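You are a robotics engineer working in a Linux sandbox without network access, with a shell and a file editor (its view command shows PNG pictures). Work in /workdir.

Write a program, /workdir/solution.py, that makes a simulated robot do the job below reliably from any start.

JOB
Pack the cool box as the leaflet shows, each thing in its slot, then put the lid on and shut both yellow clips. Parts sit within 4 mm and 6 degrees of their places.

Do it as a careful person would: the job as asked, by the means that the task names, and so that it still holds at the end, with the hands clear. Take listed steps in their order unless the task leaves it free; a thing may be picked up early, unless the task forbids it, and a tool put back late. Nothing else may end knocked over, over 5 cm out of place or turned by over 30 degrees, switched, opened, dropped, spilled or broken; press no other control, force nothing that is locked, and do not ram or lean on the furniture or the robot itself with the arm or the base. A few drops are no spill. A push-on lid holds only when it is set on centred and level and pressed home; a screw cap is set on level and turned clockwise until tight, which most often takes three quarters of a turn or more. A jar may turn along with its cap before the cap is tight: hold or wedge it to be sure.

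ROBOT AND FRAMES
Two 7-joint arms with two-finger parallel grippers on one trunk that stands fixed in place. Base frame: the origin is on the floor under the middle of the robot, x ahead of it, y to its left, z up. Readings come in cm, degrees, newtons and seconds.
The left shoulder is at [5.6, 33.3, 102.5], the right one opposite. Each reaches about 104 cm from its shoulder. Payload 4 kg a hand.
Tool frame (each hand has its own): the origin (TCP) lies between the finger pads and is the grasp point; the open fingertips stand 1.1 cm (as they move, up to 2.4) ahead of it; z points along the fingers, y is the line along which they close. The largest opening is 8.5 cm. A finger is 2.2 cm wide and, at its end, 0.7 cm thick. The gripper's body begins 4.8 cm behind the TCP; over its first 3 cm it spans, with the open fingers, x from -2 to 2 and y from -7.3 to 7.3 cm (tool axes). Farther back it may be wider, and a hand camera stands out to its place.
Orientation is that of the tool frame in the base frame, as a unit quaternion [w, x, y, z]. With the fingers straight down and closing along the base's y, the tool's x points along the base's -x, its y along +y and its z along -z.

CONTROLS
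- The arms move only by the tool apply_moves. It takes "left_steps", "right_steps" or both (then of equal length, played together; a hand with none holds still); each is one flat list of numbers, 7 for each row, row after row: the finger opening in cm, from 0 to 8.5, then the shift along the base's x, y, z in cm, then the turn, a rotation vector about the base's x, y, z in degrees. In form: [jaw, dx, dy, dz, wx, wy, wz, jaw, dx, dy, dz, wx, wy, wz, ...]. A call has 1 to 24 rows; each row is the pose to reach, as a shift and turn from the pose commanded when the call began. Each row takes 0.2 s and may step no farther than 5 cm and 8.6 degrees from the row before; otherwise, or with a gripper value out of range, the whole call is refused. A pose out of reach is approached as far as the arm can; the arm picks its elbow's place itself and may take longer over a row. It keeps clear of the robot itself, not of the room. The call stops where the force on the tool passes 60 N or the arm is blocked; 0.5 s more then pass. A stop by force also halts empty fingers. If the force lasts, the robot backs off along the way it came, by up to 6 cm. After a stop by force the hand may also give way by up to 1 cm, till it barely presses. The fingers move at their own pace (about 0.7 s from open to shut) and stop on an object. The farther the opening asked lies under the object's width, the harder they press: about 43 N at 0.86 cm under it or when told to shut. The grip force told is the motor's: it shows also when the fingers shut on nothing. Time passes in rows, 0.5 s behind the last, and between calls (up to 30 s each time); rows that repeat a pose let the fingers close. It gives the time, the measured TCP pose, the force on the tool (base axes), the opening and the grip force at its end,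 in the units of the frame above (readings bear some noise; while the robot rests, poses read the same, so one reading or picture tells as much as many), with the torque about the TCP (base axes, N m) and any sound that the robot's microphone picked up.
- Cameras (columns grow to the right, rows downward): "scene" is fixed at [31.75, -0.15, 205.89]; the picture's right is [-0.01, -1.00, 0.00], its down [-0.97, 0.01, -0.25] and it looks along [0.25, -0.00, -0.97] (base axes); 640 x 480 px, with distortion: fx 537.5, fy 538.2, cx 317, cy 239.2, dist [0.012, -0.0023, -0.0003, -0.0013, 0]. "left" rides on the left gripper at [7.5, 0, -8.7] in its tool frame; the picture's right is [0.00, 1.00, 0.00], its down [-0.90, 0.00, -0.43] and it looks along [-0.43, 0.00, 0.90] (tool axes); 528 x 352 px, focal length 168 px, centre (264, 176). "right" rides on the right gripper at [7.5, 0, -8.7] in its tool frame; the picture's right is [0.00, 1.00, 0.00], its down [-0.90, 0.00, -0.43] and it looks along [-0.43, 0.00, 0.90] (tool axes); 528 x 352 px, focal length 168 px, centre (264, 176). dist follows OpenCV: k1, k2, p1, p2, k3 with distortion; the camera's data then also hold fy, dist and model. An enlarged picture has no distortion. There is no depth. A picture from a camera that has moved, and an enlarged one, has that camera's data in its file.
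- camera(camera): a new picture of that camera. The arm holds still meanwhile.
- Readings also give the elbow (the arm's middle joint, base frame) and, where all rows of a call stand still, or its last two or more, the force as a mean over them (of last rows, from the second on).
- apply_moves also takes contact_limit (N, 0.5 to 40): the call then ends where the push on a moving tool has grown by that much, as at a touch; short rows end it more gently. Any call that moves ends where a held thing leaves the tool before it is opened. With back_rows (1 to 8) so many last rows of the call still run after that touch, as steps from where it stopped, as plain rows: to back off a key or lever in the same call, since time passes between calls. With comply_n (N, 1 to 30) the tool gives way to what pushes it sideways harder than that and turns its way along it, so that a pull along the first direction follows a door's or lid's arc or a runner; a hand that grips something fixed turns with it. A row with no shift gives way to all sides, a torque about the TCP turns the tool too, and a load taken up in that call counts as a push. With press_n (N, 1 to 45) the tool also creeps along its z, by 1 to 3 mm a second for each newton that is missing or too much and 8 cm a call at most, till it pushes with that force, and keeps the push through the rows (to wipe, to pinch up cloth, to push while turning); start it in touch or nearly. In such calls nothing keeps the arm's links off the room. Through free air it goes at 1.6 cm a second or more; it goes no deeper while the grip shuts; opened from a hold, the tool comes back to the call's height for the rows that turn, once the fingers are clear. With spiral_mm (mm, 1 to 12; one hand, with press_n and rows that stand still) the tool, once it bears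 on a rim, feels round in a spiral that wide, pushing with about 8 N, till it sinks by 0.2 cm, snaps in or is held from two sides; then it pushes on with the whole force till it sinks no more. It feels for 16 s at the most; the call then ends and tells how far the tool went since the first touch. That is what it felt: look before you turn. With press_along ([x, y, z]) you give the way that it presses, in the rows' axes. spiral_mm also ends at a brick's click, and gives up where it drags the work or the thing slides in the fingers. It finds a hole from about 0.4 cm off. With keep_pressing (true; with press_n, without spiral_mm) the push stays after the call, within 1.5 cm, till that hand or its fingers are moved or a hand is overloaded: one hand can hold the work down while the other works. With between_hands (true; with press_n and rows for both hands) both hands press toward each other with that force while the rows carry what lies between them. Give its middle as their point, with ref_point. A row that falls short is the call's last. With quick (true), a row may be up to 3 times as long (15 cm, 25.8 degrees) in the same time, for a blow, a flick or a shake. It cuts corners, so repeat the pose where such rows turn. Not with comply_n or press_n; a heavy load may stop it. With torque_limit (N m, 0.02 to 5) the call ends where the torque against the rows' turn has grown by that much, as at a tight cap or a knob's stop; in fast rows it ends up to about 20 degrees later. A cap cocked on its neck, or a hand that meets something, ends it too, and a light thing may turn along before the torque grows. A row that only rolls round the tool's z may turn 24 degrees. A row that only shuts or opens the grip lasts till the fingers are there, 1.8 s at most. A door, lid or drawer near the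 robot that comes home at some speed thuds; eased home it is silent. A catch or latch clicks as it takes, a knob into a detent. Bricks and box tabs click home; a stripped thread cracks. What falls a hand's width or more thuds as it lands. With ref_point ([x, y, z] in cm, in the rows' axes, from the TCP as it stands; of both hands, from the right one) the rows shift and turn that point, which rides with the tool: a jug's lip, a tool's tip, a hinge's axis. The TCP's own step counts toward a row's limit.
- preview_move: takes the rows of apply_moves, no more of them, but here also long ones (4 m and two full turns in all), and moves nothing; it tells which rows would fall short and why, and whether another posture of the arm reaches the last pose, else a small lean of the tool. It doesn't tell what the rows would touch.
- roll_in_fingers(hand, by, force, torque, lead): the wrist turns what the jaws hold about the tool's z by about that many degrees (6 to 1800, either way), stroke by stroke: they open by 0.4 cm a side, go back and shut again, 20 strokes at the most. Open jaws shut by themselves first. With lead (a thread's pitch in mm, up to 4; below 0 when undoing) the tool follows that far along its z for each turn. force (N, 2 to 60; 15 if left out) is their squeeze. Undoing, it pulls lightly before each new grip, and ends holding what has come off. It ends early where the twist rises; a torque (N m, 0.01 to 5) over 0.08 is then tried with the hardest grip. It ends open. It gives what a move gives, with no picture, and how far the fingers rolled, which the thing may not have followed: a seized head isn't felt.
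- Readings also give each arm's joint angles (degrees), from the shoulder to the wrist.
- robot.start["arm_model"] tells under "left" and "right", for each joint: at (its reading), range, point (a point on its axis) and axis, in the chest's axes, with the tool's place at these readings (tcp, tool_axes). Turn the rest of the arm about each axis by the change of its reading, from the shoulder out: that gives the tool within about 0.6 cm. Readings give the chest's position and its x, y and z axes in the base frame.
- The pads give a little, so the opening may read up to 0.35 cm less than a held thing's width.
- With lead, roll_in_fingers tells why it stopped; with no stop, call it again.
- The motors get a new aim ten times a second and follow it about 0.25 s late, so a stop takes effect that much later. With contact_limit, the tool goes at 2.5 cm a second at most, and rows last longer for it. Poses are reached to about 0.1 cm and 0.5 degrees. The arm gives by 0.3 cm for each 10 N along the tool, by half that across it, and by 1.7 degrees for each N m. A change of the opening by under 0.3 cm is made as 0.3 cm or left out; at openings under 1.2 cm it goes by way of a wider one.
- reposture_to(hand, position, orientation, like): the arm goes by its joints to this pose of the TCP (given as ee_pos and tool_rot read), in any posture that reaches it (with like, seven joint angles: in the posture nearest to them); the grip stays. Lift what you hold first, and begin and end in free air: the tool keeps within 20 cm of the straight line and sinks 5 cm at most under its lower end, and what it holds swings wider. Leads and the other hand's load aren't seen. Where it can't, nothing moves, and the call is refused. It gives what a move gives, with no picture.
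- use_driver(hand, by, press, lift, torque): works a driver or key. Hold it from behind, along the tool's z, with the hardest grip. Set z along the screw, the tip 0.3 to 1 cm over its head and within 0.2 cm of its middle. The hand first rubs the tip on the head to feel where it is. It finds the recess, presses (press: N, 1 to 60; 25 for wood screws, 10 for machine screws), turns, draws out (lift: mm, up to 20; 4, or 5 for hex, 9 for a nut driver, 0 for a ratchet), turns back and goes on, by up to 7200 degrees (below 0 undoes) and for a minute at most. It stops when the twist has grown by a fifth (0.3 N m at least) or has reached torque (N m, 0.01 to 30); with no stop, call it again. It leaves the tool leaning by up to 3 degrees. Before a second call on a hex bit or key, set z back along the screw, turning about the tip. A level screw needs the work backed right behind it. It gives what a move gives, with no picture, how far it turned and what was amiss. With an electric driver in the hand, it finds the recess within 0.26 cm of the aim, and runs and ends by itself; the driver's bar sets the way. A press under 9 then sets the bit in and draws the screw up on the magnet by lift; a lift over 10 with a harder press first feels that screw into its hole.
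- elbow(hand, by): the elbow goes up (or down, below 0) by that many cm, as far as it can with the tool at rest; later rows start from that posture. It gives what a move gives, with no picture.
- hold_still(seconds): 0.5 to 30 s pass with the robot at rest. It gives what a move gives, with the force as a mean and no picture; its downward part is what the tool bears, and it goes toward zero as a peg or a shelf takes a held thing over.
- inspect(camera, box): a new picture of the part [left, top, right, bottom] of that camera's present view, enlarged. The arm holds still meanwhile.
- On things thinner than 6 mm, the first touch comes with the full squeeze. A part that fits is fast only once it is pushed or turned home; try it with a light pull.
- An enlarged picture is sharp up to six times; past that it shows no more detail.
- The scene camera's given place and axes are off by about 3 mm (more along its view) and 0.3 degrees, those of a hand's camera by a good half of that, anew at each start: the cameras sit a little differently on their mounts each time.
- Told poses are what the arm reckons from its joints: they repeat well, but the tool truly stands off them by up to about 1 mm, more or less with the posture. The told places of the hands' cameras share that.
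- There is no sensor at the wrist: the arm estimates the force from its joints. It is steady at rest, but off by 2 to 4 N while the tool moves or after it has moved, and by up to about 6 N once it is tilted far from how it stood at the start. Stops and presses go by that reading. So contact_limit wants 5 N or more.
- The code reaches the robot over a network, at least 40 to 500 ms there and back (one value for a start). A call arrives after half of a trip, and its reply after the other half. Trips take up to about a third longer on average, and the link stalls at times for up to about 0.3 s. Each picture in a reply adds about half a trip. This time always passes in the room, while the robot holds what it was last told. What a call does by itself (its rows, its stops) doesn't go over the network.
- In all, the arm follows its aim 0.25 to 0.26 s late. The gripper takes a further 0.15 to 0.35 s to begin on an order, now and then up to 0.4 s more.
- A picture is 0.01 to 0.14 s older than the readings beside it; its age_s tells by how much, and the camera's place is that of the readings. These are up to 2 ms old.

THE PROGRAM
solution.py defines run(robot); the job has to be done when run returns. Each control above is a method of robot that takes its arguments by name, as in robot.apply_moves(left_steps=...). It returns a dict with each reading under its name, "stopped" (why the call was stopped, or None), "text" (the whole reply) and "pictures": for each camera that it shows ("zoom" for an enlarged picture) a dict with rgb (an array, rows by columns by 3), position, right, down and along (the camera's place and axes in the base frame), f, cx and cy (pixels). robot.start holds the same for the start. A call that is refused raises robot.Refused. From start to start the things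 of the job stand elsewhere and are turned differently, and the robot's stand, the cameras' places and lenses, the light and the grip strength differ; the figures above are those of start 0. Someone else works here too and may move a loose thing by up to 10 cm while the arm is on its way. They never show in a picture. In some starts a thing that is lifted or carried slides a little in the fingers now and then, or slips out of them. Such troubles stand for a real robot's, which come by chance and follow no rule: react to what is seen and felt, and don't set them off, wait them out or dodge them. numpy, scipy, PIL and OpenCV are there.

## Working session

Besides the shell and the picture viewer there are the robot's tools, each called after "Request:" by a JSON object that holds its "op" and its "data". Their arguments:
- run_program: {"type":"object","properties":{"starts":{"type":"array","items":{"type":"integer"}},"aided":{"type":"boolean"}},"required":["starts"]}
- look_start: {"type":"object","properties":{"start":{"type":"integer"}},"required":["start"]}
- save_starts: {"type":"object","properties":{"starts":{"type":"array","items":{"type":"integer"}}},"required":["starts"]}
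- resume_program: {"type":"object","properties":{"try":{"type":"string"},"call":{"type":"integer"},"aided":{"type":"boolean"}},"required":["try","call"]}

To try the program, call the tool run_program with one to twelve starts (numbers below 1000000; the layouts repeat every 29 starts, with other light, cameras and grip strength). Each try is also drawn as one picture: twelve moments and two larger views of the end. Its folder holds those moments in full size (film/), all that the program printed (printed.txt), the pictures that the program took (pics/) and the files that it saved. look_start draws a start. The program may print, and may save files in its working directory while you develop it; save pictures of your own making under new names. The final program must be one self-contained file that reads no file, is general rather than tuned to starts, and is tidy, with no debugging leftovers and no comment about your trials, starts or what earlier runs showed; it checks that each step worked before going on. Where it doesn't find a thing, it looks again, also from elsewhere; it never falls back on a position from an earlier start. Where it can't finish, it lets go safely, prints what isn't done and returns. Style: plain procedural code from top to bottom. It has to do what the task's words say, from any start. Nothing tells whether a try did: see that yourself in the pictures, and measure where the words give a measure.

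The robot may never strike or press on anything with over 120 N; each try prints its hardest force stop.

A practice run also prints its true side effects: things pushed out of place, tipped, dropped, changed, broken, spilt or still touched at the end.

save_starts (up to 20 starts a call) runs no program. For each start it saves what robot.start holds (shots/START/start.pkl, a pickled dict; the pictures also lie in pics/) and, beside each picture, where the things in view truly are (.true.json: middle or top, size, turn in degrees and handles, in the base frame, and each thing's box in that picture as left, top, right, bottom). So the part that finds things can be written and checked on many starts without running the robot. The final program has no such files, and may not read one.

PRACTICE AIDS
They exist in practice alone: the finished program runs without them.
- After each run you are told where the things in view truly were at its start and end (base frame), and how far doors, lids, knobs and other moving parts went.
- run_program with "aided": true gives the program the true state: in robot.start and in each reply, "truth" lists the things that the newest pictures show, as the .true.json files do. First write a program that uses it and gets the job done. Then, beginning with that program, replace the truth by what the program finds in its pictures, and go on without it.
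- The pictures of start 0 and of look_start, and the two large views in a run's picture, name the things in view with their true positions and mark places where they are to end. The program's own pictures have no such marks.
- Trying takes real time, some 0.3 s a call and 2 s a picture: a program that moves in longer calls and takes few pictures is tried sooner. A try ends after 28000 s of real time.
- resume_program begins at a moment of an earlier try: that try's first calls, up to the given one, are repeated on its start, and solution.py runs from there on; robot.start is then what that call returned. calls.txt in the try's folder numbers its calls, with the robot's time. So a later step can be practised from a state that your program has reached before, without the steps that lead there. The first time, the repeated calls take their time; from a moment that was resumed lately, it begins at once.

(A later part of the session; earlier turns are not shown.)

```bash
cd /workdir; ls; ls runs | tail -30; cat dev/build.sh; wc -l dev/f*.py
```

```text
dev
pics
runs
shots
solution.py
start0
026_start155
026_start156
027_start116
027_start123
027_start174
027_start175
027_start176
027_start177
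027_start178
027_start179
027_start180
027_start181
027_start182
027_start183
028_start174
028_start177
028_start180
028_start184
028_start185
028_start186
028_start187
028_start188
029_start174
029_start177
029_start180
029_start184
029_start185
029_start188
029_start209
029_start212
#!/bin/bash
cd /workdir/dev; cat f1_move.py f2_see.py f3_task.py log.py > ../solution.py; python -m pyflakes ../solution.py 2>/dev/null; python -c "import ast;ast.parse(open('../solution.py').read())"
   240 dev/f1_move.py
   252 dev/f2_see.py
   248 dev/f2_see_024.py
   591 dev/f3_task.py
   441 dev/f3_task_020.py
   489 dev/f3_task_024.py
  2261 total
```

```bash
cd /workdir/dev; cat f1_move.py
```

```text
"""Pack the cool box as its leaflet shows, put the lid on and shut both clips.

Lengths are in cm, angles in degrees, poses are 4 x 4 matrices in the base frame.
A thing's own x runs along its length, its y across it and its z up. The box's own x points
to its row of jars and its origin lies on the floor of the room, under its middle.
"""
import cv2
import numpy as np
from scipy.ndimage import map_coordinates
from scipy.optimize import least_squares
from scipy.spatial.transform import Rotation

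TABLE, FLOOR, RIM = 74.0, 75.8, 88.0    # heights of the table, the box's floor and its rim
HIGH = 100.0                            # from this height up a hand can swing over everything
EASY_POSTURE = np.array([0, 45, 0, 70, 0, 50, 0.0])
SIDE = {"left": 1, "right": -1}
OTHER = {"left": "right", "right": "left"}
PARKED = {"left": (38, 52, 112), "right": (40, -45, 112)}

now = {}    # the robot, its last readings, the openings asked for and the cameras' corrections


class Trouble(Exception):
    """A step did not work."""


def need(condition, complaint):
    if not condition:
        raise Trouble(complaint)


# ---------------------------------------------------------------- poses

def frame(place=(0, 0, 0), turn=(0, 0, 0)):
    pose = np.eye(4)
    pose[:3, :3] = Rotation.from_rotvec(turn, degrees=True).as_matrix()
    pose[:3, 3] = place
    return pose


def upright(x, y, z, heading=0.0):
    return frame((x, y, z), (0, 0, heading))


def tool(place, heading, pitch):
    """A tool pose: fingers down, leaning by pitch toward heading, the camera on that side."""
    return upright(*place, heading) @ frame(turn=(0, -pitch, 0)) @ np.diag([1.0, -1, -1, 1])


def at_height(pose, z):
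    return frame((0, 0, z - pose[2, 3])) @ pose


def carry(pose, points):
    return np.asarray(points, float) @ pose[:3, :3].T + pose[:3, 3]


def inverse(pose):
    return np.linalg.inv(pose)


def turn_of(pose):
    return Rotation.from_matrix(pose[:3, :3]).as_rotvec(degrees=True)


def heading_of(pose):
    return np.degrees(np.arctan2(pose[1, 0], pose[0, 0]))


def tilt_of(pose):
    return np.degrees(np.arccos(np.clip(pose[2, 2], -1, 1)))


def apart(a, b):
    return np.linalg.norm(a[:3, 3] - b[:3, 3])


def unit(vectors):
    return vectors / np.maximum(np.linalg.norm(vectors, axis=-1, keepdims=True), 1e-9)


# ---------------------------------------------------------------- the arms

def reading(hand, name):
    return now["readings"][hand + "_" + name]


def tool_pose(hand):
    w, x, y, z = reading(hand, "tool_rot")
    return frame(reading(hand, "ee_pos"), Rotation.from_quat([x, y, z, w]).as_rotvec(degrees=True))


def arm_at(hand, angles):
    """The tool's pose, and a point and the direction of each joint's axis, at these angles."""
    model = now["robot"].start["arm_model"][hand]
    axes, points = unit(np.array(model["axis"])), np.array(model["point"])
    turns = Rotation.from_rotvec(axes * (angles - model["at"])[:, None], degrees=True).as_matrix()
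    link = np.eye(4)
    link[:3, :3] = np.transpose(now["robot"].start["chest axes"])
    link[:3, 3] = now["robot"].start["chest position"]
    for i, turn in enumerate(turns):
        step = np.eye(4)
        step[:3, :3], step[:3, 3] = turn, points[i] - turn @ points[i]
        points[i], axes[i] = carry(link, points[i]), link[:3, :3] @ axes[i]
        link = link @ step
    end = np.eye(4)
    end[:3, :3], end[:3, 3] = np.transpose(model["tool_axes"]), model["tcp"]
    return link @ end, points, axes


def posture_for(hand, goal):
    """Joint angles near the easy posture that reach this pose, or None."""
    low, high = np.transpose(now["robot"].start["arm_model"][hand]["range"])
    angles = EASY_POSTURE
    for step in range(60):
        pose, points, axes = arm_at(hand, angles)
        miss = np.r_[goal[:3, 3] - pose[:3, 3], 30 * np.radians(turn_of(goal @ inverse(pose)))]
        slope = np.vstack([np.cross(axes, pose[:3, 3] - points).T, 30 * axes.T])
        change = np.degrees(slope.T @ np.linalg.solve(slope @ slope.T + 4 * np.eye(6), miss))
        if step < 40:
            change += 0.2 * (np.eye(7) - np.linalg.pinv(slope) @ slope) @ (EASY_POSTURE - angles)
        angles = np.clip(angles + change * 15 / max(15, np.abs(change).max()), low + 2, high - 2)
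    return angles if np.linalg.norm(miss) < 0.3 else None


def from_shoulder(hand, pose):
    """From the shoulder to the wrist, with the tool at this pose."""
    return carry(pose, (0, 0, -31)) - (6, 33 * SIDE[hand], 102.5)


def drawn_back(hand, pose, way):
    """The pose, that much nearer to the shoulder."""
    return frame(-way * unit(from_shoulder(hand, pose) * (1, 1, 0))) @ pose


def in_reach(hand, pose):
    """Whether the arm reaches this pose, and the one above it from which it is approached."""
    return all(28 < np.linalg.norm(from_shoulder(hand, at_height(pose, z))) < 72.3
               for z in (pose[2, 3], max(pose[2, 3], HIGH)))


def tip(opening):
    """How far the fingertips stand ahead of the TCP."""
    return np.sqrt(5.75 ** 2 - (opening / 2 - 0.57) ** 2) - 3.3


def hand_parts(opening):
    """The corners of the hand's convex parts in the tool frame: fingers, links, palm and body."""
    def part(*levels):
        return np.array([(x, y, z) for xs, ys, z in levels for x in xs for y in ys], float)

    pad, end, narrow, wide = opening / 2, tip(opening), (-1.1, 1.1), (-2, 2)
    finger = [part((narrow, (pad, pad + 0.7), end), (narrow, (pad, pad + 0.7), end - 0.6)),
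              part((narrow, (pad, pad + 1.3), end - 0.6), (narrow, (pad, pad + 1.3), end - 3.8)),
              part((narrow, (pad, pad + 1.3), end - 3.8), ((-1.4, 1.4), (pad, pad + 3.1), end - 5.1)),
              part(((-1.4, 1.4), (pad + 1, pad + 3.1), end - 5.1), ((-1.4, 1.4), (4, 6.8), -7.2)),
              part((wide, (pad, pad + 1.3), end - 3.9), (wide, (0.6, 2), -6.3))]
    body = [part((wide, (-3.2, 3.2), -4.8), ((-3.2, 3.2), (-4.2, 4.2), -7.2)),
            part(((-1.4, 1.4), (-6.8, 6.8), -7.2), ((-1.4, 1.4), (-6.8, 6.8), -8.8)),
            part(((-3.5, 3.5), (-4.2, 4.2), -7.2), ((-4.6, 4.6), (-4.6, 4.6), -22)),
            part(((-6, -3.5), (-2.2, 2.2), -8.2), ((-6, -3.5), (-2.2, 2.2), -12)),
            part(((6.5, 9.5), (-1.5, 1.5), -8.3), ((6.5, 9.5), (-1.5, 1.5), -11.3)),
            part(((3, 7.5), (-4.8, 4.8), -14), ((3, 7.5), (-4.8, 4.8), -16))]
    return finger + [corners * (1, -1, 1) for corners in finger] + body


def rows_to(hand, goal, step):
    """Rows that go straight to goal, gently at both ends, by at most step cm a row."""
    start = tool_pose(hand)
    whole = np.r_[goal[:3, 3] - start[:3, 3], turn_of(goal @ inverse(start))]
    count = int(1.5 * max(np.linalg.norm(whole[:3]) / step, np.linalg.norm(whole[3:]) / 8)) + 1
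    part = np.arange(1, count + 1) / count
    return np.outer(part * part * (3 - 2 * part), whole)


def play(hand, rows, **limits):
    steps = np.column_stack([np.full(len(rows), now["opening"][hand]), rows])
    now["readings"] = now["robot"].apply_moves(**{hand + "_steps": steps.ravel().tolist()}, **limits)
    trace(hand, rows, limits)  # DEV
    if "click" in now["readings"]["text"]:
        now["clicked"] = True
    return not now["readings"]["stopped"]


def move(hand, goal, step=4.0, **limits):
    """Go straight to goal. False if the move was stopped or fell short."""
    rows = rows_to(hand, goal, step)
    while len(rows) > 24:
        if not play(hand, rows[:24], **limits):
            return False
        rows = rows[24:] - rows[23]
    return play(hand, rows, **limits) and apart(tool_pose(hand), goal) < 1


def move_exactly(hand, goal, step=4.0, **limits):
    if not move(hand, goal, step, **limits):
        return False
    for _ in range(2):
        if apart(tool_pose(hand), goal) > 0.04 and not move(hand, goal):
            return False
    return True


def set_opening(hand, opening):
    now["opening"][hand] = float(np.clip(opening, 0, 8.5))
    return play(hand, np.zeros((5, 6)))


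def swing(hand, goal):
    """Go to goal by the joints, high over the table, and end in an easy posture."""
    angles = posture_for(hand, goal)
    if angles is None:
        return move(hand, goal)
    x, y, z, w = Rotation.from_matrix(goal[:3, :3]).as_quat().tolist()
    try:
        now["readings"] = now["robot"].reposture_to(
            hand=hand, position=goal[:3, 3].tolist(), orientation=[w, x, y, z], like=angles.tolist())
    except now["robot"].Refused:
        return move(hand, goal)
    return not now["readings"]["stopped"]


def rise(hand, height=HIGH):
    pose = tool_pose(hand)
    if pose[2, 3] < height - 1:
        move(hand, at_height(pose, height), 2.0)


def travel(hand, goal):
    """Go up, across and down to goal."""
    rise(hand)
    need(swing(hand, at_height(goal, max(goal[2, 3], HIGH))) and (goal[2, 3] >= HIGH or move(hand, goal)),
         f"the {hand} hand did not get to {goal[:3, 3].round()}")


def park(hand):
    goal = tool(PARKED[hand], 0, 20)
    if apart(tool_pose(hand), goal) > 2:
        travel(hand, goal)
```

```bash
cd /workdir/dev; cat f2_see.py
```

```text
# ---------------------------------------------------------------- pictures

# name: the hues, the saturations and the least brightness that count as this colour
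COLOURS = {
    "cyan": ((175, 203), (0.22, 1.1), 0.14),
    "blue": ((207, 240), (0.35, 1.1), 0.12),
    "green": ((58, 125), (0.12, 1.1), 0.14),
    "red": ((-20, 11), (0.22, 1.1), 0.18),
    "orange": ((11, 21.5), (0.55, 1.1), 0.25),
    "brown": ((14, 24.5), (0.45, 0.8), 0.18),
    "yellow": ((38, 56), (0.45, 1.1), 0.22),
    "white": ((-60, 360), (-0.1, 0.2), 0.42),
}


def ramp(values, low, high):
    return np.clip((values - low) / (high - low), 0, 1)


def look(hand, part=None, tag="look"):
    """A picture of a hand's camera, or of a part of its view, with the camera's true place."""
    if part is None:
        reply = now["robot"].camera(camera=hand)
    else:
        reply = now["robot"].inspect(camera=hand, box=list(part))
    shot = reply["pictures"][hand if part is None else "zoom"]
    keep(tag, dict(shot, hand=hand), reply)  # DEV
    return develop(shot, hand)


def develop(shot, hand):
    eye = np.eye(4)
    eye[:3] = np.transpose([shot["right"], shot["down"], shot["along"], shot["position"]])
    rgb = shot["rgb"].astype(np.float32) / 255
    if hand not in now["balance"]:
        top = rgb.max(2)
        pale = (rgb.min(2) > 0.7 * top) & (top < 0.98)
        white = np.median(rgb[pale & (top >= np.percentile(top[pale], 80))], axis=0)
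        now["balance"][hand] = white.mean() / white
    rgb *= now["balance"][hand]
    hsv = cv2.cvtColor(cv2.GaussianBlur(rgb, (0, 0), 0.7), cv2.COLOR_RGB2HSV)
    hsv[..., 0] = (hsv[..., 0] + 40) % 360 - 40
    picture = {"rgb": rgb, "hsv": hsv, "eye": eye @ now["mount"][hand], "f": shot["f"],
               "centre": np.array([shot["cx"], shot["cy"]]) - 0.5, "open": np.ones(rgb.shape[:2], np.uint8)}
    for corners in hand_parts(reading(hand, "gripper_width") + 0.5)[:11]:
        picture = hidden_by(picture, carry(tool_pose(hand), corners))
    picture["open"][[0, 1, 2, -3, -2, -1]] = picture["open"][:, [0, 1, 2, -3, -2, -1]] = 0
    return picture


def hidden_by(picture, corners):
    """The picture without what lies behind the convex body with these corners."""
    hull = cv2.convexHull(project(picture, corners).round().astype(np.int32))
    return dict(picture, open=cv2.fillConvexPoly(picture["open"].copy(), hull, 0))


def likeness(picture, colour):
    """From 0 to 1 for each pixel: how well it fits the colour."""
    if colour not in picture:
        hue, saturation, value = picture["hsv"].transpose(2, 0, 1)
        (hue_low, hue_high), (pale, deep), dark = COLOURS[colour]
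        picture[colour] = (ramp(hue, hue_low - 3, hue_low) * ramp(hue, hue_high + 3, hue_high)
                           * ramp(saturation, pale - 0.07, pale) * ramp(saturation, deep + 0.07, deep)
                           * ramp(value, 0.7 * dark, dark))
    return picture[colour]


def project(picture, points, eye=None):
    """The pixels at which these points show; far outside for points behind the camera."""
    seen = carry(inverse(picture["eye"] if eye is None else eye), points)
    return picture["centre"] + picture["f"] * seen[..., :2] / np.maximum(seen[..., 2:], 1e-3)


def in_view(picture, pixels):
    """Which pixels lie in the picture and clear of the hand."""
    return sample(picture["open"], pixels) > 0


def sample(image, pixels):
    if image.ndim == 3:
        return np.stack([sample(image[..., channel], pixels) for channel in range(3)], -1)
    return map_coordinates(image, [pixels[..., 1], pixels[..., 0]], order=1, mode="nearest")


# ---------------------------------------------------------------- fitting outlines

def slab(length, width, corner, low, high, edge):
    """Points on a block with rounded upright corners and rounded upper and lower edges."""
    angles = np.radians(np.concatenate([np.linspace(a, a + 90, 13) for a in (0, 90, 180, 270)]))
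    outward = np.column_stack([np.cos(angles), np.sin(angles)])
    middles = np.repeat([(1, 1), (-1, 1), (-1, -1), (1, -1)], 13, 0) * (length / 2 - corner, width / 2 - corner)
    return np.vstack([np.column_stack([middles + outward * (corner - edge + edge * np.cos(a)), np.full(52, z)])
                      for a in np.radians([0, 20, 40, 60, 90])
                      for z in (high - edge + edge * np.sin(a), low + edge - edge * np.sin(a))])


# kind: the part whose outline is fitted, and that part's colour
SHAPES = {
    "ice": (slab(16, 2.2, 0.45, -5.5, 5.5, 0.45), "cyan"),
    "pasta": (slab(15.8, 5.3, 0, 5.5, 5.5, 0), "brown"),
    "basil": (slab(4.9, 4.9, 2.45, 2.9, 4, 0.1), "green"),
    "tomato": (slab(4.9, 4.9, 2.45, 2.9, 4, 0.1), "red"),
    "logger": (slab(4, 1.6, 0.45, -4.4, 4.4, 0.45), "orange"),
    "flat logger": (slab(8.8, 4, 0.45, -0.8, 0.8, 0.45), "orange"),
    "edgewise logger": (slab(8.8, 1.6, 0.45, -2, 2, 0.45), "orange"),
    "lid": (slab(30.2, 26.4, 1.5, -2.4, -0.52, 0.2), "white"),
    "box": (slab(25.2, 29, 1.2, RIM - 0.85, RIM - 0.15, 0.35), "white"),
}


def outline(kind, pose, picture, count=120):
    """Points of a thing, in its own frame, that lie along its outline, in order."""
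    cloud = SHAPES[kind][0]
    rays = carry(pose, cloud) - picture["eye"][:3, 3]
    flat = rays[:, :2] / np.maximum(-rays[:, 2:], 0.5)
    ring = cv2.convexHull(flat.astype(np.float32), returnPoints=False)[:, 0]
    ring = cloud[np.r_[ring, ring[0]]]
    way = np.r_[0, np.cumsum(np.linalg.norm(np.diff(ring, axis=0), axis=1))]
    stops = (np.arange(count) + 0.5) * way[-1] / count
    along = [np.column_stack([np.interp(stops + lead, way, ring[:, i]) for i in range(3)]) for lead in (0, 0.01)]
    return along


def find_edges(kind, pose, picture, reach):
    """Outline points in view, the outward direction at each, the edge found and whether there is one."""
    points, ahead = outline(kind, pose, picture)
    pixels = project(picture, carry(pose, points))
    along = unit(project(picture, carry(pose, ahead)) - pixels)
    shown = in_view(picture, pixels)
    points, pixels, along = points[shown], pixels[shown], along[shown]
    outward = along[:, ::-1] * (-1, 1)
    scale = picture["f"] / carry(inverse(picture["eye"]) @ pose, points)[:, 2]
    span = np.maximum(reach * scale, 2.0)[:, None]
    steps = np.arange(-np.ceil(span.max(initial=2)) - 3, np.ceil(span.max(initial=2)) + 3.1, 0.5)
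    grid = (pixels[:, None, None] + outward[:, None, None] * steps[:, None, None]
            + along[:, None, None] * np.array([-1.5, 0, 1.5])[:, None])
    rgb = sample(picture["rgb"], grid).mean(2)
    own = sample(likeness(picture, SHAPES[kind][1]), grid).mean(2)
    change = np.linalg.norm(rgb[:, 4:] - rgb[:, :-4], axis=2)
    before, strength, after = change[:, 2:-4], change[:, 3:-3], change[:, 4:-2]
    within, beyond, steps = own[:, :-10], own[:, 10:], steps[5:-5]
    if kind == "box":
        beyond = 1 - ramp(rgb[:, 9:-1, 2] / (rgb[:, 9:-1, 0] + 0.02), 1.15, 1.4)
    worth = (ramp(strength, 0.015, 0.08) * within * (1 - 0.85 * beyond) * (1 + strength)
             * (strength >= before) * (strength > after) * (np.abs(steps) <= span) / (1 + (steps / span) ** 2)
             * in_view(picture, grid[:, 5:-5, 1]))
    best = np.arange(len(points)), worth.argmax(1)
    bend = np.minimum(before[best] - 2 * strength[best] + after[best], -1e-6)
    offset = steps[best[1]] + np.clip(0.25 * (before[best] - after[best]) / bend, -0.25, 0.25)
    return points, outward, pixels + outward * offset[:, None], worth[best] > 0.2


def fit(kind, guess, pictures, slack, reach=1.0, mount_slack=(0,) * 6):
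    """Fit a thing's outline to the pictures, from a guess that is good to about reach.

    slack tells how far each shift and turn may stray from the guess (0: not at all), and
    mount_slack the same for the camera on its mount. Gives the pose, the share of the outline in
    view that lies on an edge, and the camera's correction.
    """
    slack = np.r_[slack[:5], 0 if kind in JARS else slack[5], mount_slack].astype(float)
    free, values = slack > 0, np.zeros(np.count_nonzero(slack))

    def unpack(values):
        change = np.zeros(12)
        change[free] = values * slack[free]
        return guess @ frame(change[:3], change[3:6]), frame(change[6:9], change[9:])

    def misses(values):
        pose, mount = unpack(values)
        return np.concatenate([
            ((project(picture, carry(pose, points), picture["eye"] @ mount) - edges) * outward).sum(1)[found]
            for picture, (points, outward, edges, found) in zip(pictures, evidence)])

    for reach in reach * np.array([1, 0.7, 0.4, 0.2, 0]):
        pose, mount = unpack(values)
        evidence = [find_edges(kind, pose, dict(picture, eye=picture["eye"] @ mount), reach) for picture in pictures]
        tolerance = 0.5 + 4 * reach
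        values = least_squares(
            lambda v: np.r_[tolerance * np.arctan(misses(v) / tolerance), v], values, max_nfev=8).x
    pose, mount = unpack(values)
    return pose, np.sum(np.abs(misses(values)) < 1) / max(sum(len(e[0]) for e in evidence), 30), mount


# ---------------------------------------------------------------- finding things

CELL = 0.25
MAP_X, MAP_Y = np.arange(40, 104, CELL), np.arange(-64, 68, CELL)

# kind: the height of its top, that of its origin, the turn after which it looks the same, and
# the patches of its top: colour, weight, place along the thing, length, width, and a hole in the patch
TOPS = {
    "ice": (84.9, 79.5, 180, [("cyan", 1, 0, 15.5, 1.8, 0), ("cyan", -0.6, 0, 18, 4.6, 1)]),
    "pasta": (85, 79.5, 360, [("brown", 0.5, 2.8, 10, 5, 0), ("white", 0.7, -4.8, 4, 2.8, 0),
                              ("white", -0.8, -4.8, 6.2, 5.2, 0.7)]),
    "basil": (82, 78, 0, [("green", 1, 0, 4.6, 4.6, 0), ("green", -0.6, 0, 8, 8, 1)]),
    "tomato": (82, 78, 0, [("red", 1, 0, 4.6, 4.6, 0), ("red", -0.6, 0, 8, 8, 1)]),
    "logger": (82.8, 78.4, 180, [("orange", 1, 0, 3.6, 1.3, 0), ("orange", -1, 0, 6.6, 4.2, 1)]),
    "flat logger": (75.4, 74.8, 180, [("orange", 1, 0, 8.4, 3.6, 0), ("orange", -1, 0, 11.4, 6.6, 1)]),
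    "edgewise logger": (77.6, 76, 180, [("orange", 1, 0, 8.4, 1.3, 0), ("orange", -1, 0, 11.4, 4.6, 1)]),
    "lid": (80.3, 77.2, 180, [("blue", 0.5, 0, 10, 1.3, 0), ("white", 0.5, 0, 17, 9, 2)]),
    "box": (RIM, 0, 180, [("blue", 1, 0, 26.6, 30.4, 0.7), ("white", 0.3, 0, 25, 28.8, 1),
                          ("blue", -1, 0, 24, 28, 2)]),
}


def plan_view(pictures, colour, height):
    """A map of the places at this height that have the colour in the pictures which show them."""
    points = np.stack(np.meshgrid(MAP_X, MAP_Y, height, indexing="ij"), -1)[:, :, 0]
    total, count = np.zeros((2, len(MAP_X), len(MAP_Y)), np.float32)
    for picture in pictures:
        pixels = project(picture, points)
        shown = in_view(picture, pixels)
        total += shown * np.sqrt(sample(likeness(picture, colour), pixels))
        count += shown
    return (total / np.maximum(count, 1)) ** 2


def stencil(heading, along, length, width, band, round_):
    """A patch's cells on the map, with weights that add up to one."""
    half = int((abs(along) + np.hypot(length, width) / 2) / CELL) + 1
    x, y = np.mgrid[-half:half + 1, -half:half + 1] * CELL
    cos, sin = np.cos(np.radians(heading)), np.sin(np.radians(heading))
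    depth = np.minimum(length / 2 - np.abs(x * cos + y * sin - along), width / 2 - np.abs(y * cos - x * sin))
    if round_:
        depth = length / 2 - np.hypot(x, y)
    cells = (depth > 0) & ((depth < band) | (band == 0))
    return (cells / cells.sum()).astype(np.float32)


def search(kind, pictures, count=1, lift=0):
    """The likeliest places of things of this kind, as (score, pose): on the table, or by lift above it."""
    top, middle, period, patches = TOPS[kind]
    maps = {colour: plan_view(pictures, colour, top + lift) for colour in {patch[0] for patch in patches}}
    best, headings = np.full((2, len(MAP_X), len(MAP_Y)), -1.0)
    for heading in np.arange(-90, max(period, 1) - 90, 4):
        score = sum(weight * cv2.filter2D(maps[colour], -1, stencil(heading, *patch, period == 0))
                    for colour, weight, *patch in patches)
        headings[score > best] = heading
        best = np.maximum(best, score)
    cells = np.stack(np.meshgrid(MAP_X, MAP_Y, 0, indexing="ij"), -1)[:, :, 0]
    if kind != "box" and not lift:
        best[np.all(np.abs(carry(inverse(now["box"]), cells)) < (14, 16, 1), axis=2)] = -1
    found = []
    for _ in range(count):
        i, j = np.unravel_index(best.argmax(), best.shape)
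        pose = upright(MAP_X[i], MAP_Y[j], middle + lift, headings[i, j])
        found.append((best[i, j], pose))
        best[np.all(np.abs(carry(inverse(pose), cells)) < (patches[0][3] + 1, 4, 100), axis=2)] = -1
    return found
```

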